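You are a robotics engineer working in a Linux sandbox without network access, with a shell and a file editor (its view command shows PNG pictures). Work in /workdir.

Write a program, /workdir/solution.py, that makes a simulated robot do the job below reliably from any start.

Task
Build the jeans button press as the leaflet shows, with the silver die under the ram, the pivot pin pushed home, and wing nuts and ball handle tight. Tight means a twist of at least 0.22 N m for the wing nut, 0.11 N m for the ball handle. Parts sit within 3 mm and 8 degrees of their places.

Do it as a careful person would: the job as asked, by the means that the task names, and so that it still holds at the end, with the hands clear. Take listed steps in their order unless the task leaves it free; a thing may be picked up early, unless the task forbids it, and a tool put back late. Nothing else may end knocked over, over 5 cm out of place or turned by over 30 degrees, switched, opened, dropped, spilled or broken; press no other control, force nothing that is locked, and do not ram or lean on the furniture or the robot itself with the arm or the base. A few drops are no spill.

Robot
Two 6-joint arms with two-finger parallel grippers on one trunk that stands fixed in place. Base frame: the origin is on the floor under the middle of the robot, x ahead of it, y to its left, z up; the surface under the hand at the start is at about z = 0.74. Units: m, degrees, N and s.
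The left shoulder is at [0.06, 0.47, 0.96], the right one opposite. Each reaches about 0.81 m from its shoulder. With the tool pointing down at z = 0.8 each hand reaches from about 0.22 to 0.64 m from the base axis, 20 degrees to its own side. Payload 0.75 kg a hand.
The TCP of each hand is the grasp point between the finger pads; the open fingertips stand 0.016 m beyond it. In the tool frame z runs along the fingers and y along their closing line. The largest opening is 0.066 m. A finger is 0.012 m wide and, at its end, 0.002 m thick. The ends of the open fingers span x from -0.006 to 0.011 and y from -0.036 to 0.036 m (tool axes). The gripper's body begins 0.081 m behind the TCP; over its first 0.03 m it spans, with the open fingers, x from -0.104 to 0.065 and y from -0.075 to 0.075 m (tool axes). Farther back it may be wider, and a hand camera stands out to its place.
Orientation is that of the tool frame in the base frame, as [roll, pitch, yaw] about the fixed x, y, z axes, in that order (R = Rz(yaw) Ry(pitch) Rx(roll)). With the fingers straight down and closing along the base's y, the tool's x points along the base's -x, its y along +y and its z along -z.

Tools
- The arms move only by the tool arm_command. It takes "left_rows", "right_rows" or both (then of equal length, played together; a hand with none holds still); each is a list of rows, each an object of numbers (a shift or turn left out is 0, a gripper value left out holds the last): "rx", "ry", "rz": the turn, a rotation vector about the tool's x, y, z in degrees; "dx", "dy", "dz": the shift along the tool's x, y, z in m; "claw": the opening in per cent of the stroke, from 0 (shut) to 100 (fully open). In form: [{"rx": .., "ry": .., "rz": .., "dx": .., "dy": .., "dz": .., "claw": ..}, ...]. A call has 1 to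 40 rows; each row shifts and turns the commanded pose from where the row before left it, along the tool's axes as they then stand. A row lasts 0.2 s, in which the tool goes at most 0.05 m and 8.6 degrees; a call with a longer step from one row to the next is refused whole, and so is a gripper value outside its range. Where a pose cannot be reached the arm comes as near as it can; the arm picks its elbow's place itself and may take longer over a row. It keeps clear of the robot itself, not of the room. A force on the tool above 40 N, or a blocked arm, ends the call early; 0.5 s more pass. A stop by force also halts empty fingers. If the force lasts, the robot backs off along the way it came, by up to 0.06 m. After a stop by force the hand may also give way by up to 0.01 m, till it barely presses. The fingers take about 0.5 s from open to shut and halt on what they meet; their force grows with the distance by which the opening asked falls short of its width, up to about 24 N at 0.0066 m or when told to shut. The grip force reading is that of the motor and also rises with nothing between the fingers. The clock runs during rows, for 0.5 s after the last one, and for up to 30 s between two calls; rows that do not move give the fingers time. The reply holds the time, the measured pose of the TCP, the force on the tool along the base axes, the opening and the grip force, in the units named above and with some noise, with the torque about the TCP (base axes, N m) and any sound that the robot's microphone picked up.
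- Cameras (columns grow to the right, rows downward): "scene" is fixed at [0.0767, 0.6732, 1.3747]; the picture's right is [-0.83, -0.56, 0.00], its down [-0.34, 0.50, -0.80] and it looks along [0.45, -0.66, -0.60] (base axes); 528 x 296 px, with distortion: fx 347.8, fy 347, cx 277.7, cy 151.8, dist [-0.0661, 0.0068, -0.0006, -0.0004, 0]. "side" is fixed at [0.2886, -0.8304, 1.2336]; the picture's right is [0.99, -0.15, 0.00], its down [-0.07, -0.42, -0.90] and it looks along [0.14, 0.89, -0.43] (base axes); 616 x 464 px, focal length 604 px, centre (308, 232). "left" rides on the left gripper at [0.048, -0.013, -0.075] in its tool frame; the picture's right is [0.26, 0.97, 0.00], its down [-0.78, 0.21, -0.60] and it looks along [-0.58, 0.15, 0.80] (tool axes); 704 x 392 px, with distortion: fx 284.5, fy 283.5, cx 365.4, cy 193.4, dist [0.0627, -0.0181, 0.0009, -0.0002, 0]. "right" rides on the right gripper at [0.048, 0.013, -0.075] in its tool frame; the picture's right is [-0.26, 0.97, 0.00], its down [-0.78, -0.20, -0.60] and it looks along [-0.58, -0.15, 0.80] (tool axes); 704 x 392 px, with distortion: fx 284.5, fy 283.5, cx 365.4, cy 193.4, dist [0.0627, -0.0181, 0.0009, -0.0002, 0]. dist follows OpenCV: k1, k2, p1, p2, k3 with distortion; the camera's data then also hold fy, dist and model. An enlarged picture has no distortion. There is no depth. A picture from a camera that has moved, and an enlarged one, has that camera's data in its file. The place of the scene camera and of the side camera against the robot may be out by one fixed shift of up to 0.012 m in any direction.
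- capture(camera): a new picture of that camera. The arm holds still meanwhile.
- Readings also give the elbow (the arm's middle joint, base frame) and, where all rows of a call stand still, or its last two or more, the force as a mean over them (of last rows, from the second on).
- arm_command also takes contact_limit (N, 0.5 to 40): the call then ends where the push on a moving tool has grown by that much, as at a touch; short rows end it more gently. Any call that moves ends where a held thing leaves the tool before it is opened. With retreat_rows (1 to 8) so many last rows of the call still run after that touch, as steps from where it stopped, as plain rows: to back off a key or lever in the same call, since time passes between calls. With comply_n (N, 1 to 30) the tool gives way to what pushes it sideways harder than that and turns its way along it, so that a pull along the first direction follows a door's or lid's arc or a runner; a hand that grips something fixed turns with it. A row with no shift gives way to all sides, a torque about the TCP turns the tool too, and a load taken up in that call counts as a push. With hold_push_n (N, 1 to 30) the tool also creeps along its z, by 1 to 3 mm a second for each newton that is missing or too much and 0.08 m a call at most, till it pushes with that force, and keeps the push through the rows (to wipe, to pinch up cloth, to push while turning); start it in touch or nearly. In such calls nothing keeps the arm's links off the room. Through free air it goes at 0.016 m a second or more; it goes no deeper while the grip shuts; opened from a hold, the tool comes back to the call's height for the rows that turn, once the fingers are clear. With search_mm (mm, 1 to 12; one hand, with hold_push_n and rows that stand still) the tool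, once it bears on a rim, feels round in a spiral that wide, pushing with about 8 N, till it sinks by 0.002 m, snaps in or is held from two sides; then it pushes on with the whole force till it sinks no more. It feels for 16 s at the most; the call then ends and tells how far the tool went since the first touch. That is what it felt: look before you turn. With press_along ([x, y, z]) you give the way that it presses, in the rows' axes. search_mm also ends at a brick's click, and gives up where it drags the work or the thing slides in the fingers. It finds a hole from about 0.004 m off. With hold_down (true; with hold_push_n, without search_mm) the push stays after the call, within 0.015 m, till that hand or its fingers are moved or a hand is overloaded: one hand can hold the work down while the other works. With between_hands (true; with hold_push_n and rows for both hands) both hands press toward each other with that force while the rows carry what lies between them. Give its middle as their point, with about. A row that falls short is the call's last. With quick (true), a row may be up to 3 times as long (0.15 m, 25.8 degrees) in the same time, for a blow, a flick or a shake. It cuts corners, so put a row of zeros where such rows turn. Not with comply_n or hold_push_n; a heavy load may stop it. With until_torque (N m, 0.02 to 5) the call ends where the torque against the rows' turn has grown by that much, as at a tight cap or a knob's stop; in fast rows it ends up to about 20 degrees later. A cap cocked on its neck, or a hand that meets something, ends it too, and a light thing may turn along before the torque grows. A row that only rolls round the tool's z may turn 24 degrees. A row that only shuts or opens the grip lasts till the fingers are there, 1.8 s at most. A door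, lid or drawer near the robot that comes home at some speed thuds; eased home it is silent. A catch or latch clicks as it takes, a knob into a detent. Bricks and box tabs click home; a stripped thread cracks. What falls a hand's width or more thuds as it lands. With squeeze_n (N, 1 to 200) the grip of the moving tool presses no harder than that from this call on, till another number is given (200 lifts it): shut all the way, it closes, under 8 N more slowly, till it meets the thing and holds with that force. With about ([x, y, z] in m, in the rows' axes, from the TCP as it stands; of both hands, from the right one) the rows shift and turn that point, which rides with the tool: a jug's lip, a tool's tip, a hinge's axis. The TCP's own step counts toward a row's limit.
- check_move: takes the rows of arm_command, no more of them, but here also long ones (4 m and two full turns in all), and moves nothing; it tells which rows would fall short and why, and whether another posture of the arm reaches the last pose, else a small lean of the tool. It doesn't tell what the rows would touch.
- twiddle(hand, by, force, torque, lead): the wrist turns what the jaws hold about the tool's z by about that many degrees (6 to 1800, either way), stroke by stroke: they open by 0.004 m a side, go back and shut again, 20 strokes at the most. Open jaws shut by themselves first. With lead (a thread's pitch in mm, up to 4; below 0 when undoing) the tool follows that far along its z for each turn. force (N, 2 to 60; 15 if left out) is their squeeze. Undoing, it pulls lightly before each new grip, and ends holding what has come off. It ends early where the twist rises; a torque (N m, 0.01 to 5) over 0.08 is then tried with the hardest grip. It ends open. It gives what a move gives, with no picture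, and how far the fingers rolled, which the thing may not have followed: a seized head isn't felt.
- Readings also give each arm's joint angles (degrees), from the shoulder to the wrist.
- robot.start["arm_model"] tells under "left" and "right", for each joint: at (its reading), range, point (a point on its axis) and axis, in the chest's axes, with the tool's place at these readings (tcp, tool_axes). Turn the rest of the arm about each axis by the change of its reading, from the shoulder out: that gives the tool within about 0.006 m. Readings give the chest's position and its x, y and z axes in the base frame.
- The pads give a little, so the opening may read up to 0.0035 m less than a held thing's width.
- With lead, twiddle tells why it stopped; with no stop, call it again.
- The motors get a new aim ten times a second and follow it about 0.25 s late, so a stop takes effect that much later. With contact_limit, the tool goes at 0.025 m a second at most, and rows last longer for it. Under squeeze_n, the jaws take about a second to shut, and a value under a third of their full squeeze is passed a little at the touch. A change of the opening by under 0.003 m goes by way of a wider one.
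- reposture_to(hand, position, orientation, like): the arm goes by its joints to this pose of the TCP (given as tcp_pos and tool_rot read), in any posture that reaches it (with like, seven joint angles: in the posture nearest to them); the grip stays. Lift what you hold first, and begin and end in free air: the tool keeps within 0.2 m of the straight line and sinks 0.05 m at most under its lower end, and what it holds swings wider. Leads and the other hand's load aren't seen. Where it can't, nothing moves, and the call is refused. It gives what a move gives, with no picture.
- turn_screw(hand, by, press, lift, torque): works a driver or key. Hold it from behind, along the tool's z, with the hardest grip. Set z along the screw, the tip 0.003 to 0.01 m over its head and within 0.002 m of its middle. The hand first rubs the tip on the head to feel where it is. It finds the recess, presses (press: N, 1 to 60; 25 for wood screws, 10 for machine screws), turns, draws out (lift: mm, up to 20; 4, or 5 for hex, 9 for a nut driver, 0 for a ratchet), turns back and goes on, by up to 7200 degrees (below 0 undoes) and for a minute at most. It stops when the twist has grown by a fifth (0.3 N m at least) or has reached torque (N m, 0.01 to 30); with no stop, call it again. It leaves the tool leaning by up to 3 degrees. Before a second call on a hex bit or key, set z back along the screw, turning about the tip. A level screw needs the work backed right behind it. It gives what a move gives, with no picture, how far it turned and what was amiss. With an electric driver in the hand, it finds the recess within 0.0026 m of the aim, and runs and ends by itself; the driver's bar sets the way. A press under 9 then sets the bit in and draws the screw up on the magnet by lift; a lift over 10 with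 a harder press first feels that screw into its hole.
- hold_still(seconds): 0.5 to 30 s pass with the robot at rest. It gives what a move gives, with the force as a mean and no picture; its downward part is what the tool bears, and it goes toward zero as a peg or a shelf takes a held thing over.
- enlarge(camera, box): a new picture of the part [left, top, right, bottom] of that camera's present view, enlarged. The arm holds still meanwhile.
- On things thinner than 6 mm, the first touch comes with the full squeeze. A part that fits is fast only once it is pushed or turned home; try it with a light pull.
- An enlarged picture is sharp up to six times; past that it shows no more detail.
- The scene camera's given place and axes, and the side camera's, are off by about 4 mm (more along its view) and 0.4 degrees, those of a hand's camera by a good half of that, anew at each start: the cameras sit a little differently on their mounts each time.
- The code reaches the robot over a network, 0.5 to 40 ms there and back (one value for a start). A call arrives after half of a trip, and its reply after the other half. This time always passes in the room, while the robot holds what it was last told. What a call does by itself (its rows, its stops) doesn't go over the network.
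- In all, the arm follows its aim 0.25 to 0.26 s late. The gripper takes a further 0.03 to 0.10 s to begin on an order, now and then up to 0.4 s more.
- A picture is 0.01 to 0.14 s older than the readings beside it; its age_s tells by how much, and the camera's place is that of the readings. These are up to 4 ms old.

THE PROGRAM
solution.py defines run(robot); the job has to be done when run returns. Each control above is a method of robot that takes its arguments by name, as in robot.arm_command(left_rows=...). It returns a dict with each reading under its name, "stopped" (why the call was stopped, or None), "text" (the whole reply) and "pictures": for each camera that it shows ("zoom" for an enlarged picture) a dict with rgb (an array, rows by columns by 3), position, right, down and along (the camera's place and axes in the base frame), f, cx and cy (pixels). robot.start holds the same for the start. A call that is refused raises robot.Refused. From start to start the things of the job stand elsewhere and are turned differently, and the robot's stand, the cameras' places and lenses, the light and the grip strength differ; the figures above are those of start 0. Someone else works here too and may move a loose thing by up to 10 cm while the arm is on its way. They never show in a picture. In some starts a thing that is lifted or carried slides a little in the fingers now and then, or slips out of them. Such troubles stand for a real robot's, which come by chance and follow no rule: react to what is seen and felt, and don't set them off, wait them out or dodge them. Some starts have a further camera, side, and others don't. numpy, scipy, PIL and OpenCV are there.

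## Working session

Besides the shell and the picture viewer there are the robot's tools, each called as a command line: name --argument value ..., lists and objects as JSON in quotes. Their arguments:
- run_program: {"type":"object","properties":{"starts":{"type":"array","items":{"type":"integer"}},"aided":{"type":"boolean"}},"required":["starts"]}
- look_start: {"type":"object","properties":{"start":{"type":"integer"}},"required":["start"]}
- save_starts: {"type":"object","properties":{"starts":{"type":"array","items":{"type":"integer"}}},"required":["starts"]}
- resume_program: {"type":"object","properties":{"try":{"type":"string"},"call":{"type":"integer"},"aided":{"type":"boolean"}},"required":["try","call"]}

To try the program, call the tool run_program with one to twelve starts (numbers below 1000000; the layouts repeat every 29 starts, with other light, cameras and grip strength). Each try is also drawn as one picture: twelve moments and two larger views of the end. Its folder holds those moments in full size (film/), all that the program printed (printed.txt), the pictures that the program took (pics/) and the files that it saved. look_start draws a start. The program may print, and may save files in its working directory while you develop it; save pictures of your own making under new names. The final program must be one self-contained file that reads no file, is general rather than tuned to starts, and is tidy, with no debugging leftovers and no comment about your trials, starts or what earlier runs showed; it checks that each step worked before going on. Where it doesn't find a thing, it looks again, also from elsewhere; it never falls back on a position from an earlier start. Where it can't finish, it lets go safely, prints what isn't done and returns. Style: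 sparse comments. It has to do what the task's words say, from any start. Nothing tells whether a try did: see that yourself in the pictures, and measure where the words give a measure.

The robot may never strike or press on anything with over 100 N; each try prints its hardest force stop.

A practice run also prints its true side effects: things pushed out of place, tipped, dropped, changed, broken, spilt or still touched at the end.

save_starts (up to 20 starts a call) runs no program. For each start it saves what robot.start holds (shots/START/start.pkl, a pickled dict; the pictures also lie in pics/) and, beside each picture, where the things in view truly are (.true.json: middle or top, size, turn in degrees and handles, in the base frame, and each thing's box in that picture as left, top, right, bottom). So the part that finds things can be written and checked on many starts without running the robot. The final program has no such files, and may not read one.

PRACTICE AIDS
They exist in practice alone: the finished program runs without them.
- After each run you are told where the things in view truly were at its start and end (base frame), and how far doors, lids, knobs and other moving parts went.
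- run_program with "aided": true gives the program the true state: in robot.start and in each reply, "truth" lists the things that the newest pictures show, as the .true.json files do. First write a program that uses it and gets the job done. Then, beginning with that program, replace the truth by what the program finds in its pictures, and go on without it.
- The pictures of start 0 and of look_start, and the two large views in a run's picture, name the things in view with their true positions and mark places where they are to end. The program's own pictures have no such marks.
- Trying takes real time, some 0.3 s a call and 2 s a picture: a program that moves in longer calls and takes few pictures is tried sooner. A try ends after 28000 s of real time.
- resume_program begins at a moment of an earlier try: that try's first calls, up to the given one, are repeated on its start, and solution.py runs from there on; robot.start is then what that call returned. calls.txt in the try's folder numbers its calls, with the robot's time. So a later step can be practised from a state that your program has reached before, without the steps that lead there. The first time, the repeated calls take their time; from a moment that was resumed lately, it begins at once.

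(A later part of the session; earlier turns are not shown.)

```bash
cd /workdir; cat src/arm.py
```

```text
MASS = {'frame': (0.55, (0.009, 0, 0.055)), 'ram': (0.1, (0, 0, 0.05)), 'lever': (0.12, (0.01, 0, 0.01))}
TIP = np.array([0.0032, 0, 0.0165])


class Setback(Exception):
    """A step did not work and has to be taken up again."""


class Halted(Setback):
    """A move was ended early by the robot."""


def weights(across, tilt, way=UP, along=None, twist=None):
    """Weights for a shift and a turn that matter from so many mm and degrees on, across and along a way."""
    A, W = np.outer(way, way), np.zeros((6, 6))
    W[:3, :3] = ((np.eye(3) - A) / across + A / (along or across)) * 1000
    W[3:, 3:] = ((np.eye(3) - np.outer(UP, UP)) / tilt + np.outer(UP, UP) / (twist or tilt)) / DEG
    return W


class Arm:
    """One arm: its calibration against the board, and moves that allow for the joints' friction.

    The world's frame is the board's: its top is at BOARD_Z and its grid lines lie at multiples of GRID.
    """

    STICK = np.radians([0.2, 0.28, 0.35, 0.45, 0.35, 0.45])
    SPREAD = np.r_[np.full(6, 1.6 * DEG), np.full(3, 0.5 * DEG), np.full(3, 0.003), 0.1, 0.1, 0.005, 0.5 * DEG, 0.5 * DEG]

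    def __init__(self, robot, side):
        self.robot, self.side = robot, side
        self.sign = 1 if side == 'left' else -1
        start = robot.start
        self.chain = Chain(np.round(np.add(start['arm_model'][side]['point'][1], start['chest position']), 3))
        self.take(start)
        self.aim = self.told
        self.lens = inv(self.told) @ View(start['pictures'][side]).told
        self.bias = np.zeros(6)
        self.adopt(np.zeros(17))
        self.sightings, self.tip, self.grey = [], TIP, np.full(3, 110.0)
        self.learnt = np.zeros((2, 6))
        self.held = self.hold = self.stance = None
        self.in_step = self.parked = False

    def take(self, reply):
        side = self.side
        self.told = pose(Rotation.from_euler('xyz', reply[side + '_tool_rot'], degrees=True).as_matrix(), reply[side + '_tcp_pos'])
        q = np.radians(np.delete(reply[side + '_joint angles'], 2)) * [-self.sign, 1, 1, -self.sign, 1, -self.sign]
        T, axes, points = self.chain.frames(q)
        J = np.vstack([np.cross(axes, T[:3, 3] - points).T * 14, axes.T, np.eye(6)])
        miss = np.r_[(self.told[:3, 3] - T[:3, 3]) * 14, rotvec(self.told[:3, :3] @ T[:3, :3].T), np.zeros(6)]
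        self.q = q + np.linalg.lstsq(J, miss, rcond=None)[0]
        self.width = reply[side + '_gripper_width']
        self.torque = np.array(reply[side + '_ft_torque'])

    def adopt(self, errors):
        """Takes these errors of the joints' zeros, the camera's turn and shift, and the arm's own shift and tilt."""
        self.errors = errors
        self.mount = pose(rot(errors[6:9]), errors[9:12])
        self.stand = shifted(turned(np.eye(4), self.chain.shoulder, np.r_[errors[15:], 0]), errors[12:15])

    def fk(self, q):
        return self.stand @ self.chain.fk(q + self.errors[:6])

    def solve(self, T, near=None):
        """Joint readings for one pose or many, the stretch of the arm, and how far the joints are from their limits."""
        q, stretch = self.chain.solve(inv(self.stand) @ T, near)
        q = q - self.errors[:6]
        return q, stretch, np.minimum(q - Chain.LOW, Chain.HIGH - q).min(-1)

    def ik(self, T, near=None, reach=0.6):
        q, stretch, spare = self.solve(T, near)
        return q if 0.15 < stretch < reach and spare > 0 else None

    @property
    def heavy(self):
        return bool(self.held) and self.held[0].kind == 'frame'

    @property
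    def twist(self):
        """The torque with which the tool rolls clockwise about its own axis."""
        return -self.torque @ self.told[:3, 2]

    @property
    def tool(self):
        return self.fk(self.q)

    def camera(self, q, told):
        return self.fk(q) @ self.mount @ inv(self.chain.fk(q)) @ nudge(told, -self.bias)

    def eye(self, tool):
        return tool @ self.mount @ self.lens

    def facing(self, point, distance, yaw, slant, spin=0.0):
        """The tool's pose at which its camera sees the point above the fingers, looking toward yaw."""
        ray = rot_z(yaw) @ [math.sin(slant), 0, -math.cos(slant)]
        right = rot(ray * spin) @ rot_z(yaw)[:, 1]
        R = np.column_stack([right, np.cross(ray, right), ray]) @ rot([-0.38, 0, 0])
        return pose(R, point - ray * distance) @ inv(self.eye(np.eye(4)))

    def _seen(self, picture):
        view = View(picture)
        view.arm, view.q = self, self.q
        view.fingers = fingers(round(self.width * 1000))
        return self.locate(view)

    def locate(self, view):
        view.T = self.camera(view.q, view.told)
        view.tool = view.T @ inv(self.eye(np.eye(4)))
        view.blockers, view.grey = [(view.fingers, view.tool, 0.0005)], self.grey
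        return view

    def look(self):
        return self._seen(self.robot.capture(camera=self.side)['pictures'][self.side])

    def outlook(self, tool):
        """The view that the camera would have from this pose of the tool."""
        view = View(self.robot.start['pictures'][self.side])
        view.T = self.eye(tool)
        return view

    def zoom(self, points, border=0.008):
        """An enlarged picture of these points, or None if they are out of view."""
        whole = self.outlook(self.tool)
        px = whole.project(points)
        if not whole.inside(px).any():
            return None
        size = np.array([whole.w, whole.h])
        rim = border * whole.f[0] / np.linalg.norm(np.mean(points, 0) - whole.T[:3, 3])
        low, high = np.maximum(px.min(0) - rim, 0), np.minimum(px.max(0) + rim, size)
        half = size / 2 * np.clip(np.max((high - low) / size), 1 / 5, 1)
        centre = np.clip((low + high) / 2, half, size - half)
        return self.enlarged([*(centre - half), *(centre + half)])

    def enlarged(self, box):
        return self._seen(self.robot.enlarge(camera=self.side, box=[float(v) for v in box])['pictures']['zoom'])

    def _misses(self, errors):
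        """How far the fingertips and the camera's poses are from where these errors put them."""
        self.adopt(errors)
        misses = [np.r_[TIP - apply(self.mount, self.tip), 0, 0, 0]]
        for q, told, T, _ in self.sightings:
            C = self.camera(q, told)
            misses.append(np.r_[T[:3, 3] - C[:3, 3], rotvec(T[:3, :3] @ C[:3, :3].T)])
        return np.array(misses)

    def _solve(self, rounds, blur=0.0):
        """Fits the arm's errors to the sightings; blur is the further doubt about their place along the board."""
        errors = self.errors
        slopes = (self._misses(errors)[..., None] - np.stack([self._misses(errors + d * 1e-5) for d in np.eye(len(errors))], -1)) * 1e5
        noises = [np.eye(6) * 0.00025 ** 2] + [noise + np.diag([blur ** 2] * 2 + [0] * 4) for *_, noise in self.sightings]
        for gate in rounds:
            H, pull = np.diag(self.SPREAD ** -2), -errors / self.SPREAD ** 2
            misses = self._misses(errors)
            misses[1:, :2] = (misses[1:, :2] + GRID / 2) % GRID - GRID / 2
            for miss, noise, J in zip(misses, noises, slopes):
                W = np.linalg.inv(noise)
                W = W / (1 + miss @ W @ miss / gate)
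                H, pull = H + J.T @ W @ J, pull + J.T @ W @ miss
            errors = errors + np.linalg.solve(H, pull)
        self.adopt(errors)

    def shift(self, x, y):
        self.adopt(self.errors + np.r_[np.zeros(12), x, y, 0, 0, 0])

    def sight(self, view):
        """Notes where the board's grid puts the camera of this picture."""
        found = fit_grid(view, view.T)
        if found is not None:
            noise = 6 * np.linalg.inv(found[1] + np.eye(6)) + np.diag([0.0003] * 3 + [0.06 * DEG] * 3) ** 2
            self.sightings.append((view.q, view.told, found[0], noise))
        return found is not None

    def calibrate(self, views):
        """Works out the arm's errors, up to whole squares, from pictures of the board made with open fingers."""
        self.gauge_lens(views)
        if sum(self.sight(view) for view in views) < 5:
            raise Setback('the board is not to be seen')
        self._solve((1e5, 1e3, 100, 30), blur=1.0)
        phases = np.exp(2j * np.pi / GRID * self._misses(self.errors)[1:, :2])
        self.shift(*np.angle(phases.sum(0)) * GRID / (2 * np.pi))
        self._solve((30, 30), blur=0.003)
        self._solve((100, 30, 30))
        self._solve((30, 30))
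        self.grey = np.median(np.vstack([ground_colours(view) for view in views if not view.dist.any()]), 0)

    def gauge_lens(self, views):
        """Takes the camera's place on the hand, and the bias of its readings, from pictures made at rest."""
        due = [self.chain.fk(view.q) @ self.lens for view in views]
        A = np.vstack([np.hstack([T[:3, :3], np.eye(3)]) for T in due] + [0.3 * np.eye(6)])
        misses = [np.column_stack([view.told[:3, 3] - T[:3, 3], rotvec(view.told[:3, :3] @ T[:3, :3].T)]) for view, T in zip(views, due)]
        x = np.linalg.lstsq(A, np.vstack(misses + [np.zeros((6, 2))]), rcond=None)[0]
        self.lens, self.bias = self.lens @ pose(rot(x[:3, 1]), x[:3, 0]), x[3:].T.ravel()
        mounted = [copy.copy(view) for view in views if not view.dist.any()]
        for view in mounted:
            view.T, view.blockers = self.lens, []
        self.tip = apply(fit_shape(mounted, fingers(66.5), np.eye(4), leeway(4, 0.4), 0.005, pivot=TIP)[0], TIP)

    def turned_to(self, limb, R, near):
        """The joint angles with this waist, shoulder and elbow at which the tool's axes are R, or None."""
        T = self.fk(np.r_[limb, 0, 0, 0])
        return self.ik(pose(R, T[:3, 3] + (R[:, 2] - T[:3, 2]) * Chain.HAND), near, 0.605)

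    def toil(self, q, held):
        """The shoulder's load as a share of what it is sure to lift."""
        return -self.band(q, held)[0, 1] / (4.55 * DEG) + self.learnt[0, 1] / (4.55 * DEG)

    def band(self, q, held=None):
        """How far the aim must lead each joint to turn it backward and forward."""
        T, axes, points = self.chain.frames(q)
        out = np.cross(axes[1], UP)
        elbow, wrist, tip = (np.array([points[2], points[3], T[:3, 3]]) - points[0]) @ out
        weight = 4.7 * elbow + 5.5 * (wrist - elbow) + 1.3 * (tip - wrist)
        sag = np.zeros(6)
        if held or self.held:
            kind, G = held or (self.held[0].kind, self.held[1])
            mass, centre = MASS.get(kind, (0.02, (0, 0, 0)))
            sag = np.sum(np.cross(apply(T @ G, centre) - points, UP * 9.8 * mass) * axes, 1)
        edges = np.radians([[-0.13, -weight, -0.55, 0, -0.25, -0.1], [0.13, 0.45 - 0.35 * weight, -0.05, 0, 0.05, 0.1]])
        return edges + sag / [[1e9, 74, 170, 32, 75, 15], [1e9, 210, 280, 32, 75, 15]] + self.learnt

    def order(self, aim):
        """Gives the motors these angles; for short ways only."""
        self.aim = self.chain.fk(aim)
        like = np.insert(np.degrees(aim) * [-self.sign, 1, 1, -self.sign, 1, -self.sign], 2, 0)
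        self._call(self.robot.reposture_to, hand=self.side, position=self.aim[:3, 3].tolist(), like=like.tolist(),
                   orientation=Rotation.from_matrix(self.aim[:3, :3]).as_euler('xyz', degrees=True).tolist())
        self.in_step = True

    def resync(self):
        self.order(self.q + self.band(self.q).mean(0))

    def _call(self, control, **arguments):
        try:
            reply = control(**arguments)
            self.take(reply)
            reason = reply['stopped']
        except self.robot.Refused as refusal:
            reason = 'refused: %s' % refusal
        if reason:
            self.aim, self.in_step = self.chain.fk(self.q + self.band(self.q).mean(0)), False
            raise Halted(reason)

    def _send(self, rows, **options):
        for first in range(0, len(rows), 40):
            self._call(self.robot.arm_command, **{self.side + '_rows': rows[first:first + 40]}, **options)

    def _rows_to(self, q, longest):
        start, goal, rows = self.aim, self.chain.fk(q), []
        count = 1 + int(max(np.linalg.norm(goal[:3, 3] - start[:3, 3]) / 0.048, angle_between(start, goal) / longest))
        for k in range(count):
            T = between(start, goal, (k + 1) / count)
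            step = inv(self.aim) @ T
            rows.append(dict(zip(('dx', 'dy', 'dz', 'rx', 'ry', 'rz'), np.r_[step[:3, 3], np.degrees(rotvec(step[:3, :3]))].tolist())))
            self.aim = T
        return rows

    def drive(self, path, pace=0.03, free=True, rest=False, opening=None, corners=False, **options):
        """Follows joint waypoints at pace m a row. In free air the friction is learnt; rest takes the strain off at the end."""
        first = last = self.q
        way, rows, longest = np.full(6, 0.5), [], (25 if options.get('quick') else 8.4) * DEG
        for goal in path:
            A, B = self.chain.fk(last), self.chain.fk(goal)
            turn = max(angle_between(A, B), np.abs(goal - last).max() * 0.7)
            count = 1 + int(max(np.linalg.norm(B[:3, 3] - A[:3, 3]) / pace, turn / min(0.9 * longest, pace * 5)))
            before, way = way, np.where(np.abs(goal - last) > 0.02 * DEG, goal > last, way)
            for k in range(0 if corners or before[1] == 0.5 else 1, count + 1):
                q = last + (goal - last) * k / count
                low, high = self.band(q)
                rows += self._rows_to(q + low + (high - low) * way, longest)
            first, last = last, goal
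        rows += [{}]
        if rest:
            rows += self._rows_to(last + (low + high) / 2, longest)
        if opening is not None:
            rows[0]['claw'] = min(100.0, 100 * opening / STROKE)
        self._send(rows, **options)
        if free:
            self._learn(first, last, way, 0.3 if rest else 0.6)

    def _learn(self, first, goal, way, gain):
        T, axes, points = self.chain.frames(self.q)
        short = goal - self.q
        short[:3] = np.linalg.solve(np.cross(axes, T[:3, 3] - points)[:3].T, self.chain.fk(goal)[:3, 3] - T[:3, 3])
        short = np.clip(short, -0.8 * DEG, 0.8 * DEG)
        self.learnt[:, 3:] += 0.12 * short[3:] * (abs(goal[4]) > 0.4)
        for j in range(3):
            if way[j] != 0.5:
                self.learnt[int(way[j]), j] += short[j] * gain * (1 if abs(goal[j] - first[j]) > 0.2 * DEG else 0.5)

    def line(self, T, start=None, q=None):
        """Joint waypoints of a straight way to T, or None."""
        start, q = (self.tool, self.q) if start is None else (start, q)
        count = 1 + int(max(np.linalg.norm(T[:3, 3] - start[:3, 3]) / 0.012, angle_between(start, T) / (6 * DEG)))
        path = []
        for k in range(count):
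            before, q = q, self.ik(between(start, T, (k + 1) / count), q, 0.604)
            if q is None or np.abs(q - before).max() > 0.6:
                return None
            path.append(q)
        return path

    def slide(self, T, **options):
        path = self.line(T)
        if path is None:
            raise Halted('out of reach')
        self.drive(path, **options)

    def reaching(self, point, goal, roll):
        """Joint angles with this roll that bring a point of the tool to a nearby goal, mostly by the wrist and without the shoulder."""
        q, shares = np.r_[self.q[:5], roll], np.array([0.25, 0, 0.5, 1, 1, 0])
        for _ in range(3):
            T, axes, points = self.chain.frames(q)
            J = np.cross(axes, apply(T, point) - points).T * shares
            q = q + shares * (J.T @ np.linalg.solve(J @ J.T + 1e-4 * np.eye(3), goal - apply(self.fk(q), point)))
        return q

    def levers(self, point):
        """How a point of the tool shifts and turns with each joint."""
        T, axes, points = self.chain.frames(self.q)
        return np.vstack([np.cross(axes, apply(T, point) - points).T, axes.T])

    def step(self, change, free=True, keep=0.5):
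        """Turns the joints a little; keep is the share of their last shortfall that is still pushed for."""
        before, (low, high) = self.q, self.band(self.q)
        aim, sign = self.chain.solve(self.aim, before)[0], np.sign(change) * (np.abs(change) > 0.02 * DEG)
        edge = np.where(sign > 0, high, low)
        lead = change + keep * sign * np.maximum(sign * (aim - before - edge), 0)
        aim = np.where(sign == 0, aim, before + edge + lead)
        self.order(aim)
        left = (lead - self.q + before) * sign
        moved = (self.q - before) * sign > 0.4 * self.STICK
        gain = free * np.where(moved, 0.35, 0.3 * (left > self.STICK)) * np.abs(sign)
        self.learnt[(sign > 0).astype(int), np.arange(6)] += gain * sign * np.clip(left, -0.6 * DEG, 0.6 * DEG)

    def nudge(self, shift, turn, point, weights, free=True, keep=0.5):
        """Shifts and turns the tool a little about a point, with the joints whose sticking matters least."""
        A, wanted = weights @ self.levers(point), weights @ np.r_[shift, turn]
        lag = self.chain.solve(self.aim, self.q)[0] - self.q
        low, high = self.band(self.q)
        options = []
        for moving in itertools.product((0, 1), (0, 1), (0, 1), (0, 1), (0, 1), (1,)):
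            B = A * moving
            change = np.linalg.solve(B.T @ B + np.eye(6) / (3 * DEG) ** 2, B.T @ wanted)
            slack = np.maximum(np.where(change > 0, high - lag, lag - low), 0)
            doubt = (0.3 * self.STICK) ** 2 + (0.12 * slack) ** 2 + (self.heavy and change[1] < 0) * np.eye(6)[1]
            options.append((np.sum((B @ change - wanted) ** 2) + np.sum(B * B, 0) @ doubt, change))
        self.step(min(options[1:], key=lambda option: option[0])[1], free, keep)

    def miss(self, T, point):
        """The shift of a point of the tool, and the turn, that would bring it to T."""
        now = self.tool
        return apply(T, point) - apply(now, point), rotvec(T[:3, :3] @ now[:3, :3].T)

    def settle(self, T, within=0.001, point=(0.003, 0, 0.012), tries=8):
        """Corrects till the given point of the tool is that near its place in T."""
        for _ in range(tries):
            shift, turn = self.miss(T, point)
            if np.linalg.norm(shift) < within:
                return True
            self.nudge(shift * min(1, 0.008 / np.linalg.norm(shift)), turn, point, weights(0.5, 0.8))
        return False

    def jaws(self, opening, squeeze=200):
        self._send([{'claw': min(100.0, 100 * opening / STROKE)}], squeeze_n=squeeze)
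```

```bash
cd /workdir; sed -n 262,356p runs/037_start0/calls.txt | cut -c1-150
```

```text
262 338.5 s arm_command
263 340.2 s arm_command
264 340.3 s enlarge
265 345.3 s arm_command
266 346.2 s arm_command
267 346.2 s capture
268 346.2 s enlarge
269 346.4 s enlarge
270 347.8 s arm_command
271 348.9 s arm_command
272 350.6 s arm_command
273 351.3 s reposture_to
274 352.0 s reposture_to
275 353.5 s arm_command
276 354.4 s arm_command
277 363.6 s arm_command
278 365.5 s arm_command
279 366.4 s arm_command
280 366.4 s capture
281 366.4 s enlarge
282 366.6 s enlarge
283 371.7 s arm_command
284 372.5 s reposture_to
285 373.4 s arm_command
286 380.5 s arm_command
287 382.4 s arm_command
288 383.3 s arm_command
289 388.0 s arm_command
290 388.7 s reposture_to
291 389.6 s arm_command
292 397.2 s arm_command
293 399.1 s arm_command
294 400.0 s arm_command
295 404.7 s arm_command
296 405.4 s reposture_to
297 406.3 s arm_command
298 411.5 s arm_command
299 413.4 s arm_command
300 414.3 s arm_command
301 419.0 s arm_command
302 419.7 s reposture_to
303 420.6 s arm_command
304 427.4 s arm_command
305 429.3 s arm_command
306 430.2 s arm_command
307 430.2 s capture
308 430.2 s enlarge
309 430.3 s enlarge
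310 435.1 s arm_command
311 435.8 s reposture_to
312 436.5 s reposture_to
313 437.3 s reposture_to
314 438.2 s arm_command
315 444.1 s arm_command
316 446.0 s arm_command
317 446.9 s arm_command
318 451.6 s arm_command
319 452.3 s reposture_to
320 453.2 s arm_command
321 459.2 s arm_command
322 461.1 s arm_command
323 462.0 s arm_command
324 466.7 s arm_command
325 467.4 s reposture_to
326 468.3 s arm_command
327 475.0 s arm_command
328 476.9 s arm_command
329 477.9 s arm_command
330 482.6 s arm_command
331 483.3 s reposture_to
332 484.2 s arm_command
333 489.3 s arm_command
334 491.2 s arm_command
335 492.1 s arm_command
336 492.1 s capture
337 492.1 s enlarge
338 492.3 s enlarge
339 497.0 s arm_command
340 497.8 s reposture_to
341 498.7 s arm_command
342 509.2 s arm_command
343 510.3 s arm_command
344 512.2 s arm_command
345 513.1 s arm_command
346 517.8 s arm_command
347 518.5 s reposture_to
348 519.5 s arm_command
349 528.0 s arm_command
350 529.1 s arm_command
351 530.4 s arm_command
```

```bash
cd /workdir; cat src/plan.py; cat src/devlog.py
```

```text
class Hold:
    """One way to have a part in the fingers; G is the part's pose in the tool's frame."""

    def __init__(self, arm, kind, grip, pitch, flip):
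        centre, axis, width, depth, self.price = grip
        y = unit(axis)
        z = rot(y * pitch) @ ((0, 1, 0) if y[2] else -UP)
        R = np.column_stack([np.cross(y * flip, z), y * flip, z])
        self.G = inv(pose(R, (centre - R @ (3.2, 0, 16.5 - depth)) / 1000))
        self.arm, self.kind, self.grip, self.pitch, self.flip = arm, kind, grip, pitch, flip
        self.centre, self.width = np.divide(centre, 1000), width / 1000
        self.corners = np.vstack([fingers(round(width) + 6).corners, palm(-arm.sign).corners])

    def resembles(self, other):
        return (self.arm, self.grip, self.flip) == (other.arm, other.grip, other.flip) and abs(self.pitch - other.pitch) < 15 * DEG

    def fits(self):
        own, shut = apply(self.G, SHAPES[self.kind].skin), fingers(round(self.width * 1000) + 3)
        return min(shape.gap(own + (0, 0, back)).min() for shape in (shut, palm(-self.arm.sign)) for back in (0, 0.01, 0.025)) > 0

    def entry(self):
        """How far back the fingers are clear of the part."""
        own = apply(self.G, SHAPES[self.kind].skin)
        return max(0.04, 0.028 - own[np.abs(own[:, :2]).max(1) < 0.04, 2].min())


def holds(arm, kind):
    pitches = range(-170 if kind in ('frame', 'lever') else 0, 181, 10)
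    return [Hold(arm, kind, grip, pitch * DEG, flip) for grip in GRIPS[kind] for pitch in pitches for flip in (1, -1)]


def strain(arm, T, near=None):
    """How awkward one pose or many are for fine work; about 1 near a limit."""
    q, stretch, spare = arm.solve(T, near)
    bend, rise = np.abs(q[..., 4]), T[..., 2, 2]
    cost = ((np.maximum(np.maximum(stretch - 0.54, 0.27 - stretch), 0) / 0.045) ** 2 + (np.maximum(30 * DEG - bend, 0) / (18 * DEG)) ** 2
            + (np.maximum(14 * DEG - spare, 0) / (10 * DEG)) ** 2 + 0.5 * (1 + rise) + 0.05 * q[..., 3] ** 2)
    return np.where((bend < 5 * DEG) | (spare < 1 * DEG) | (stretch > 0.595) | (stretch < 0.16) | (rise > 0.2), np.inf, cost)


class Stance:
    """The arm with a hold on a part that lies at P: it comes along its fingers and leaves by rise, or the other way round."""

    def __init__(self, hold, P, rise, slack):
        self.hold, self.P, self.rise, self.opening = hold, P, rise, hold.width + 2 * slack
        self.T = P @ inv(hold.G)
        self.entry, self.lifted = shifted(self.T, -self.T[:3, 2] * hold.entry), shifted(self.T, rise)
        self.q = hold.arm.solve(self.T)[0]
        self.q_entry, self.q_lifted = (hold.arm.ik(T, self.q) for T in (self.entry, self.lifted))
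        self.q_over = self.q_lifted
        if hold.kind == 'frame' and self.q_lifted is not None:
            self.q_lifted, self.q_over = (hold.arm.turned_to(self.q[:3] - (0, lean, rise[2] / Chain.FORE - 1.2 * lean), self.T[:3, :3], self.q)
                                          for lean in (0, 2 * DEG))

    def widen(self, lying):
        """Opens the fingers so far that they pass a part that lies askew; False if they cannot."""
        own = apply(inv(self.T) @ lying, SHAPES[self.hold.kind].skin)
        while self.opening < STROKE - 0.002:
            if min(fingers(round(self.opening * 1000)).gap(own + (0, 0, back)).min() for back in (0, 0.008, 0.02)) > 0.003:
                return True
            self.opening += 0.003
        return False

    def price(self, space):
        """What narrow gaps and an awkward way in or out cost."""
        hold = self.hold
        if not hold.fits or any(q is None or np.abs(q - self.q).max() > 0.8 for q in (self.q_entry, self.q_lifted, self.q_over)):
            return math.inf
        gap = space.forearm(self.q)
        for T, opening in ((self.T, self.opening), (self.T, hold.width), (self.entry, self.opening),
                           (between(self.T, self.entry, 0.4), self.opening), (self.lifted, hold.width)):
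            gap = min(gap, space.gap(T, opening))
            if gap < 0.0003:
                return math.inf
        toil = max(hold.arm.toil(self.q, (hold.kind, hold.G)) - 0.92, 0)
        return 1.5 * (max(0.006 - gap, 0) / 0.005) ** 2 + 0.3 * min(float(strain(hold.arm, self.lifted, self.q)), 10) + 4 * toil


class Station:
    """A place where a part is picked up or put down: the poses that will do, and the cost of each hold on each."""

    def __init__(self, P, rise, spins, slack, price=0.0, seat=None):
        self.P, self.rise, self.slack, self.price, self.seat = P, np.asarray(rise, float), slack, price, seat
        self.poses = [P @ pose(rot_z(2 * math.pi * k / spins)) for k in range(spins)]
        self.prices, self.plain = [0.0] * spins, spins
        self.stances = {}

    def loosen(self, askew=False):
        """Adds grips that are a little high; with askew also those that turn the lever as the fingers shut."""
        for height in (0.0015, 0.003):
            self.poses += [shifted(P, UP * height) for P in self.poses[:self.plain]]
            self.prices += [0.8 + 500 * height] * self.plain
        centre = apply(self.P, np.divide(GRIPS['lever'][0][0], 1000))
        for yaw, roll, height in itertools.product((0, -15, 15, -25, 25, -35, 35, -45, 45) * askew, (0, -8, 8, -16, 16, -24, 24), (0, 2)):
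            P = turned(turned(self.P, centre, self.P[:3, 0] * roll * DEG), centre, UP * yaw * DEG)
            self.poses.append(shifted(P, UP * (height + abs(roll) / 10) / 1000))
            self.prices.append(1 + (yaw / 25) ** 2 + (roll / 14) ** 2 + height)
        return self

    def rate(self, grips, spaces):
        self.spaces, self.costs = spaces, []
        for arm, group in itertools.groupby(grips, lambda hold: hold.arm):
            group = list(group)
            T = np.array(self.poses)[None] @ np.array([inv(hold.G) for hold in group])[:, None]
            cost = strain(arm, T) + np.array([hold.price for hold in group])[:, None] + self.prices
            lowest = (T[..., 2, :3] @ np.array([hold.corners.T for hold in group])).min(-1) + T[..., 2, 3]
            cost[lowest < spaces[arm].scene.level(self.P[:3, 3])] = np.inf
            if self.seat:
                ray = T[..., :3, :3] @ unit((0, 0, 0.012) - arm.lens[:3, 3])
                cost += 0.8 * (1 - np.abs(ray @ unit(self.rise)))
            self.costs.append(cost)
        self.costs = np.vstack(self.costs)
        return self

    def check(self, grips, h):
        """Checks the cheapest pose for a hold against the room; returns its stance if that had been done before."""
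        k, hold = int(self.costs[h].argmin()), grips[h]
        if (h, k) in self.stances:
            return self.stances[h, k]
        space = self.spaces[hold.arm]
        stance = self.stances[h, k] = Stance(hold, self.poses[k], self.rise, self.slack)
        if k >= 3 * self.plain and not (stance.widen(self.P) and space.gap_of(SHAPES[hold.kind], stance.P, False) > 0.004):
            self.costs[h, k] = math.inf
        else:
            self.costs[h, k] += stance.price(space)
        if self.seat and self.costs[h, k] < math.inf:
            self.costs[h, k] += self.seat(stance, space)
        return None


def cheapest_chain(stations, grips, fewest, most):
    """The cost of the best way from the first station to the last in so many legs, and its first pick and put."""
    least = np.array([station.costs.min(1) for station in stations])
    prices, last = np.array([station.price for station in stations]), len(stations) - 1
    no_first_put, no_pick = np.zeros(least.shape), np.zeros(least.shape)

    @functools.lru_cache(None)
    def linked(source, goal, h):
        hold, ends = grips[h], (stations[source].check(grips, h).q_lifted, stations[goal].check(grips, h).q_over)
        return hold.kind != 'frame' or stations[source].spaces[hold.arm].carry(*ends, hold, hold.G) is not None

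    while True:
        spent, layers = np.r_[0, np.full(last, np.inf)], []
        for legs in range(1, most + 1):
            picked = spent[:, None] + least + no_pick
            put = picked.min(0) + least + prices[:, None] + (no_first_put if legs == 1 else 0)
            layers.append((put[last].min() if legs >= fewest else math.inf, picked.argmin(0), put.argmin(1)))
            spent = np.r_[np.inf, put[1:last].min(1), np.inf]
        count = int(np.argmin([layer[0] for layer in layers]))
        if layers[count][0] == math.inf:
            return math.inf, None, None
        chain, k = [], last
        for _, source, hold in layers[count::-1]:
            chain.insert(0, (source[hold[k]], k, hold[k]))
            k = chain[0][0]
        ends = [(last, chain[-1][2])] + [(k, h) for *both, h in chain for k in both]
        unchecked = next(((k, h) for k, h in ends if stations[k].check(grips, h) is None), None)
        if unchecked:
            least[unchecked] = stations[unchecked[0]].costs[unchecked[1]].min()
            continue
        source, goal, h = next((leg for leg in chain[::-1] if not linked(*leg)), (None,) * 3)
        if source is None:
            return (layers[count][0], *(stations[k].check(grips, chain[0][2]) for k in chain[0][:2]))
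        (no_pick[source] if source else no_first_put[goal])[h] = math.inf


def free_stations(scene, kind, space):
    """Stations on free parts of the board at which a part can be put down to be gripped anew."""
    shape, found = SHAPES[kind], []
    taken = cKDTree(space.points[:, :2])
    for way, price in PAUSES[kind]:
        count = 1 if way == (0, 0) and kind not in SPINS else 18
        for yaw in np.arange(count) * 2 * math.pi / count:
            P = scene.rest(kind, way, yaw, scene.board.T[:3, 3])
            foot = apply(P, shape.skin)[:, :2]
            foot = foot[np.unique(np.round(foot / 0.008), axis=0, return_index=True)[1]]
            for xs, ys in itertools.product(*CELLS):
                places = np.array(list(itertools.product(xs, ys))) / 100
                room = np.minimum(taken.query(foot + places[:, None], distance_upper_bound=0.05)[0].min(1), 0.05)
                room[np.any(np.abs(foot + places[:, None] - scene.board.T[:2, 3]) > (0.205, 0.335), (1, 2))] = 0
                if room.max() > 0.014:
                    station = Station(shifted(P, (*places[room.argmax()], 0)), UP * LIFT, SPINS.get(kind, 12 if count > 1 else 24),
                                      0.005, 2.5 + price + 0.012 / room.max())
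                    found.append(station.loosen() if price > 2 else station)
    return found


def plan_transfer(scene, arms, part, goal, coming=None):
    """The first pick and put on a part's way to the goal station, and whether that put is the last.

    With coming, the points of what is yet to be built: the move that gets the part out from behind it, or None if it can stay.
    """
    points = scene.points(part)
    now = {arm: Space(scene, arm, points) for arm in arms}
    later = now if coming is None else {arm: Space(scene, arm, np.vstack([points, coming])) for arm in arms}
    grips = [hold for arm in arms for hold in holds(arm, part.kind)]
    for hold in grips:
        hold.price += 1.2 * sum(hold.resembles(other) for other in part.failed)

    def start(spaces):
        return Station(part.T, UP * LIFT, SPINS.get(part.kind, 24), 0.005).loosen(part.kind == 'lever').rate(grips, spaces)

    first = start(later)
    cost, pick, put = cheapest_chain([first, goal.rate(grips, later)], grips, 1, 1)
    if cost > 5.5:
        pauses = [station.rate(grips, later) for station in free_stations(scene, part.kind, later[arms[0]])]
        cost, pick, put = cheapest_chain([first] + pauses + [goal], grips, 1, 3)
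        if coming is not None:
            sooner, pick, put = cheapest_chain([start(now)] + pauses + [goal], grips, 2, 3)
            note('stage?', part.kind, cost, sooner)
            if sooner < cost - 0.2:
                return pick, put, False
    if coming is not None:
        return None
    if pick is None:
        raise Setback('no way to grip the ' + part.kind)
    note('plan', part.kind, pick.hold.arm.side, pick.hold.grip[:2], round(pick.hold.pitch / DEG), pick.hold.flip, cost, put in goal.stances.values())
    return pick, put, put in goal.stances.values()


def plan_put(scene, part, hold):
    """A stance at which a held part can be put down out of the way."""
    spaces = {hold.arm: Space(scene, hold.arm, scene.points(part))}
    stations = [station.rate([hold], spaces) for station in free_stations(scene, part.kind, spaces[hold.arm])]
    while True:
        station = min(stations, key=lambda station: station.costs.min() + station.price, default=None)
        if station is None or station.costs.min() == math.inf:
            raise Setback('no place to put the %s down' % part.kind)
        stance = station.check([hold], 0)
        if stance:
            return stance


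ARC = 6 * DEG
SLACK = 0.012
# The openings at which the fingers drive the wings and pass them, and how far the wings then lag behind the tool.
DRIVING, PASSING, LAG = 0.021, 0.043, 52 * DEG


def arc(space, T, q, S, opening, steps, margin=0.003):
    """Joint waypoints that take the tool from T clockwise round the z axis of S as far as there is room."""
    path = []
    for k in range(1, steps + 1):
        U = turned(T, S[:3, 3], -S[:3, 2] * k * ARC)
        before, q = q, space.arm.ik(U, q, 0.59)
        if q is None or np.abs(q - before).max() > 0.4 or abs(q[4]) < 14 * DEG or min(space.gap(U, opening), space.forearm(q)) < margin:
            break
        path.append(q)
    return path


class Orbit:
    """An arc round the ball's axis along which an arm can turn it with one hold: from the spin high down to low."""

    def __init__(self, hold, high, path, price):
        self.hold, self.arm, self.path, self.price = hold, hold.arm, path, price
        self.high, self.low = high, high - ARC * (len(path) - 1)

    @property
    def twist(self):
        """The torque about the vertical: the mean of two ways to reckon it."""
        return (self.arm.torque[2] - self.arm.twist / self.arm.told[2, 2]) / 2

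    def pose(self, S, spin):
        return S @ pose(rot_z(spin)) @ inv(self.hold.G)

    def joints(self, S, spin):
        return self.arm.solve(self.pose(S, spin), self.path[int(np.clip((self.high - spin) / ARC, 0, len(self.path) - 1))])[0]

    def way(self, S, start, end, skew=np.zeros(3)):
        shares = np.linspace(0, 1, 2 + int(abs(end - start) / ARC))[1:]
        return [self.joints(shifted(S, skew * share), start + (end - start) * share) for share in shares]


def above(spaces, S):
    return [Space(space.scene, space.arm, space.points[space.points[:, 2] > S[2, 3] + 0.009]) for space in spaces]


def orbits(spaces, S):
    found = []
    for space, pitch, flip in itertools.product(above(spaces, S), (0, 6, 12, 18, 24, 30, 37, 45, 55), (1, -1)):
        hold = Hold(space.arm, 'ball', GRIPS['ball'][0], pitch * DEG, flip)
        poses = np.array([S @ pose(rot_z(-k * ARC)) @ inv(hold.G) for k in range(60)])
        cost, (q, stretch, spare) = strain(space.arm, poses), space.arm.solve(poses)
        _, far, left = space.arm.solve(poses @ pose(None, (0, 0, -0.035)))
        cost[(stretch > 0.587) | (far > 0.594) | (np.minimum(spare, left) < 4 * DEG)] = np.inf
        cost += [c < 4 and 4 * max(1.4 - 200 * min(space.gap(T, hold.width + SLACK), space.forearm(j)), 0) ** 2 for c, T, j in zip(cost, poses, q)]
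        for limit in (1.5, 4):
            linked = (np.abs(q - np.roll(q, -1, 0)).max(1) < 0.3) & (cost < limit) & np.roll(cost < limit, -1)
            for first in np.flatnonzero(linked & ~np.roll(linked, 1)):
                k = (first + np.arange(min(np.argmin(np.roll(linked, -first)), 50) + 1)) % 60
                if len(k) > 4:
                    found.append(Orbit(hold, -first * ARC, q[k], cost[k].mean() + 0.3 * cost[k].max() + 0.03 * max(pitch - 24, 0)))
    if not found:
        raise Setback('no way to turn the ball')
    return found


class Fork:
    """The parted fingers as a fork that drives a nut by its wings: the tool leans clear of the frame and rolls about its own axis."""

    def __init__(self, arm, tilt, yaw):
        self.arm, self.tilt, self.yaw = arm, tilt, yaw
        self.lean = rot(rot_z(yaw)[:, 1] * tilt)
        self.high = self.low = self.price = None

    @property
    def twist(self):
        return self.arm.twist * math.cos(self.tilt)

    @property
    def spin(self):
        x = self.lean.T @ self.arm.tool[:3, 0]
        return self.low - 1 + (math.atan2(x[1], x[0]) - self.low + 1) % (2 * math.pi)

    def point(self, opening):
        """The point of the tool that lies midway between the wings; the lower fingertip stays above the washer."""
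        tips = max(0.0045, (opening / 2 + 0.003) * math.sin(self.tilt))
        return TIP - (0, 0, (0.011 - tips) / math.cos(self.tilt))

    def pose(self, S, spin, opening):
        R = self.lean @ rot_z(spin) * (1, -1, -1)
        return pose(R, S[:3, 3] + UP * 0.011 - R @ self.point(opening))

    def joints(self, S, spin, opening=DRIVING):
        roll = self.arm.solve(self.pose(S, spin, opening), self.arm.q)[0][5]
        return self.arm.reaching(self.point(opening), S[:3, 3] + UP * 0.011, roll)

    def way(self, S, start, end, opening):
        return [self.joints(S, spin, opening) for spin in np.linspace(start, end, 2 + int(abs(end - start) / (22 * DEG)))]

    def start(self, wings):
        """The highest spin at which the fingers can close in behind wings that stand at this one."""
        return self.high - (self.high - wings + 15 * DEG) % math.pi


def plan_fork(spaces, S, shunned):
    """The best fork with room for strokes of half a turn."""
    options, spins = [], -np.arange(36) * 10 * DEG
    for space, tilt, yaw in itertools.product(above(spaces, S), range(6, 40, 3), range(0, 360, 15)):
        fork = Fork(space.arm, tilt * DEG, yaw * DEG)
        poses = np.array([fork.pose(S, spin, PASSING) for spin in spins])
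        cost = np.max([strain(space.arm, poses @ pose(None, (0, 0, -back))) * share for back, share in ((0, 1), (0.035, 0.5))], 0)
        cost += (tilt / 17) ** 2 + 2 * sum(angle_between(fork.lean, other.lean) < 0.15 and fork.arm is other.arm for other in shunned)
        options.append((cost.min(), cost, fork, space, poses))
    best, windows = None, (np.arange(36)[:, None] + np.arange(24)) % 36
    for least, cost, fork, space, poses in sorted(options, key=lambda option: option[0]):
        if least >= (best.price if best else math.inf):
            break
        q = space.arm.solve(poses)[0]
        cost += [5 * max(1 - min(space.gap(T, PASSING), space.forearm(j)) / 0.0065, 0) ** 2 for T, j in zip(poses, q)]
        prices = np.where(np.abs(np.diff(q[windows], axis=1)).max((1, 2)) < 0.4, cost[windows].max(1), np.inf)
        first = prices.argmin()
        fork.high, fork.low, fork.price = spins[first], spins[first] - 230 * DEG, prices[first]
        if fork.price < (best.price if best else least + 7):
            best = fork
    if best is None:
        raise Setback('no way to turn the wing nut')
    return best


def plan_pin(spaces, frame, pinch, short):
    """An arm, its pose in the frame's axes when it has got the pin home, and the joint angles from which it sets out.

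    Its fingers span the pin's head and the far cheek beside the pin's tip, or without pinch stand shut behind the head.
    """
    options = []
    for space, pitch, flip in itertools.product(spaces, range(-90, 91, 10), (1, -1)):
        out = rot_y(pitch * DEG) @ UP
        y = unit(5 * out + (0, 46, 0)) * flip if pinch else np.cross(out, (0, flip, 0))
        z = -unit(out - y * (out @ y))
        R = np.column_stack([np.cross(y, z), y, z])
        tip = (28, -9.5, 158.2) + 3.5 * out if pinch else (28, -40.5, 158.2) - 4 * out
        local = pose(R, tip / 1000 - R @ TIP)
        T = frame @ local
        first = shifted(T, -frame[:3, 1] * (short / 2 if pinch else short + 0.005))
        q = space.arm.ik(shifted(first, -T[:3, 2] * 0.04), space.arm.solve(T)[0])
        if q is not None and min(space.gap(first, STROKE * pinch), space.gap(T, STROKE * pinch), space.forearm(q)) > 0.001:
            options.append((float(strain(space.arm, T)) + (pitch / 90) ** 2, space.arm, local, q))
    if min([math.inf] + [option[0] for option in options]) == math.inf:
        raise Setback('no way to push the pin')
    return min(options, key=lambda option: option[0])[1:]


import pickle as _pk, time as _tm, traceback as _tb
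_LOG = []


def note(*a):
    _LOG.append(f'[{ROBOT.n}] ' + ' '.join(np.array2string(x, precision=1, suppress_small=True, max_line_width=200) if isinstance(x, np.ndarray) else f'{x:.3g}' if isinstance(x, float) else str(x) for x in a))


_STASH = []


def stash(**k):
    _STASH.append(dict(k, n=ROBOT.n))


_seen0 = Arm._seen
def _seen1(self, picture):
    v = _seen0(self, picture); v.n = ROBOT.n
    return v
Arm._seen = _seen1

NAMES = {'press base': 'base', 'press frame': 'frame', 'button die': 'silver die', 'rivet die': 'brass die', 'eyelet die': 'black die', 'return spring': 'spring', 'press ram': 'ram', 'press lever': 'lever', 'pivot pin': 'pin', 'ball handle': 'ball', 'washer': 'washer', 'wing nut': 'wing nut'}


def tell(*kinds):
    """true places relative to the base, in the frame's axes (mm)"""
    b = ROBOT.known.get('press base')
    if not b: return
    for t in ROBOT.truth or []:
        if NAMES.get(t['name']) in kinds and np.abs(np.subtract(t['centre'], b['centre'])[:2] / (.06, .13)).max() < 1:
            d = (np.array(t['centre']) - b['centre']) * 1e3
            d = rot_z(-np.radians(b['yaw'])) @ d - (5, 13, 1)
            note('   TRUE', NAMES[t['name']], d, 'yaw', t['yaw'] - b['yaw'], 'tilt', t.get('tilt'), '| base', np.array(b['centre']) * 1e3, b['yaw'])


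def blame(trouble):
    note('SETBACK', trouble, '' if isinstance(trouble, Setback) else _tb.format_exc()[-900:])


def checkpoint(b, name):
    S = dict(n=ROBOT.n, arms=[{k: v for k, v in a.__dict__.items() if k not in ('robot', 'chain', 'held', 'hold', 'stance')} for a in b.arms],
             held=[a.held and (b.scene.parts.index(a.held[0]), a.held[1], (a.hold.kind, a.hold.grip, a.hold.pitch, a.hold.flip)) for a in b.arms],
             parts=[{k: v for k, v in p.__dict__.items() if k not in ('shape', 'seat', 'failed', 'forks')} for p in [b.scene.board, b.scene.holders, b.scene.base] + b.scene.parts],
             start=ROBOT.start0, known=ROBOT.known)
    _pk.dump(S, open(f'state_{name}.pkl', 'wb')); note('checkpoint', name)


def restore(robot, path):
    S = _pk.load(open(path, 'rb')); now = robot.start
    robot.start = robot.start0 = S['start']; robot.known = S['known']; robot.n = S['n']
    b = Builder(robot)
    for a, d, h in zip(b.arms, S['arms'], S['held']):
        a.__dict__.update(d); a.adopt(np.r_[a.errors, 0, 0][:17]); a.take(now); a.held = h and (b.scene.parts[h[0]], h[1]); a.hold = h and Hold(a, *h[2])
    for p, d in zip([b.scene.board, b.scene.holders, b.scene.base] + b.scene.parts, S['parts']): p.__dict__.update(d)
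    return b


class Logged:
    def __init__(self, robot):
        self._r = robot; self.start = self.start0 = robot.start; self.Refused = robot.Refused; self.log = []; self.n = 0
        self.log.append((0, 'start', {}, self._slim(robot.start))); self.truth = robot.start.get('truth'); self.clock = 0
        self.known = {t['name']: t for t in self.truth or []}; self.all = list(self.truth or []); self.last = None
    def _slim(self, r):
        o = {k: v for k, v in r.items() if k != 'pictures'}
        o['pictures'] = {k: {a: b for a, b in p.items() if a != 'rgb'} for k, p in r.get('pictures', {}).items()}
        return o
    def __getattr__(self, name):
        f = getattr(self._r, name)
        def call(**kw):
            r = f(**kw)
            self.n += 1
            self.log.append((self.n, name, kw, self._slim(r)))
            if 'truth' in r and r.get('pictures'):
                self.truth = r['truth']; self.known.update({t['name']: t for t in self.truth}); self.all += self.truth
            self.clock = r.get('clock', self.clock)
            if 'left_force' in r: self.last = r
            extra = [l for l in r['text'].split('\n') if l and not l.startswith(('clock', 'left_', 'right_', 'chest', 'left j', 'right j', 'truth'))] if 'clock' in r else []
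            if extra or r.get('stopped'): note('   >>', name, r.get('stopped'), ' | '.join(extra)[:400])
            return r
        return call
    def save(self):
        _pk.dump(self.log, open('log.pkl', 'wb')); _pk.dump(_STASH, open('stash.pkl', 'wb')); open('notes.txt', 'w').write('\n'.join(_LOG) + '\n')


def run(robot):
    global ROBOT
    ROBOT = Logged(robot)
    try: main(ROBOT)
    except Exception: note(_tb.format_exc()); print(_tb.format_exc()[-600:])
    finally:
        note('cpu', _tm.process_time(), 'clock', ROBOT.clock); ROBOT.save()
```

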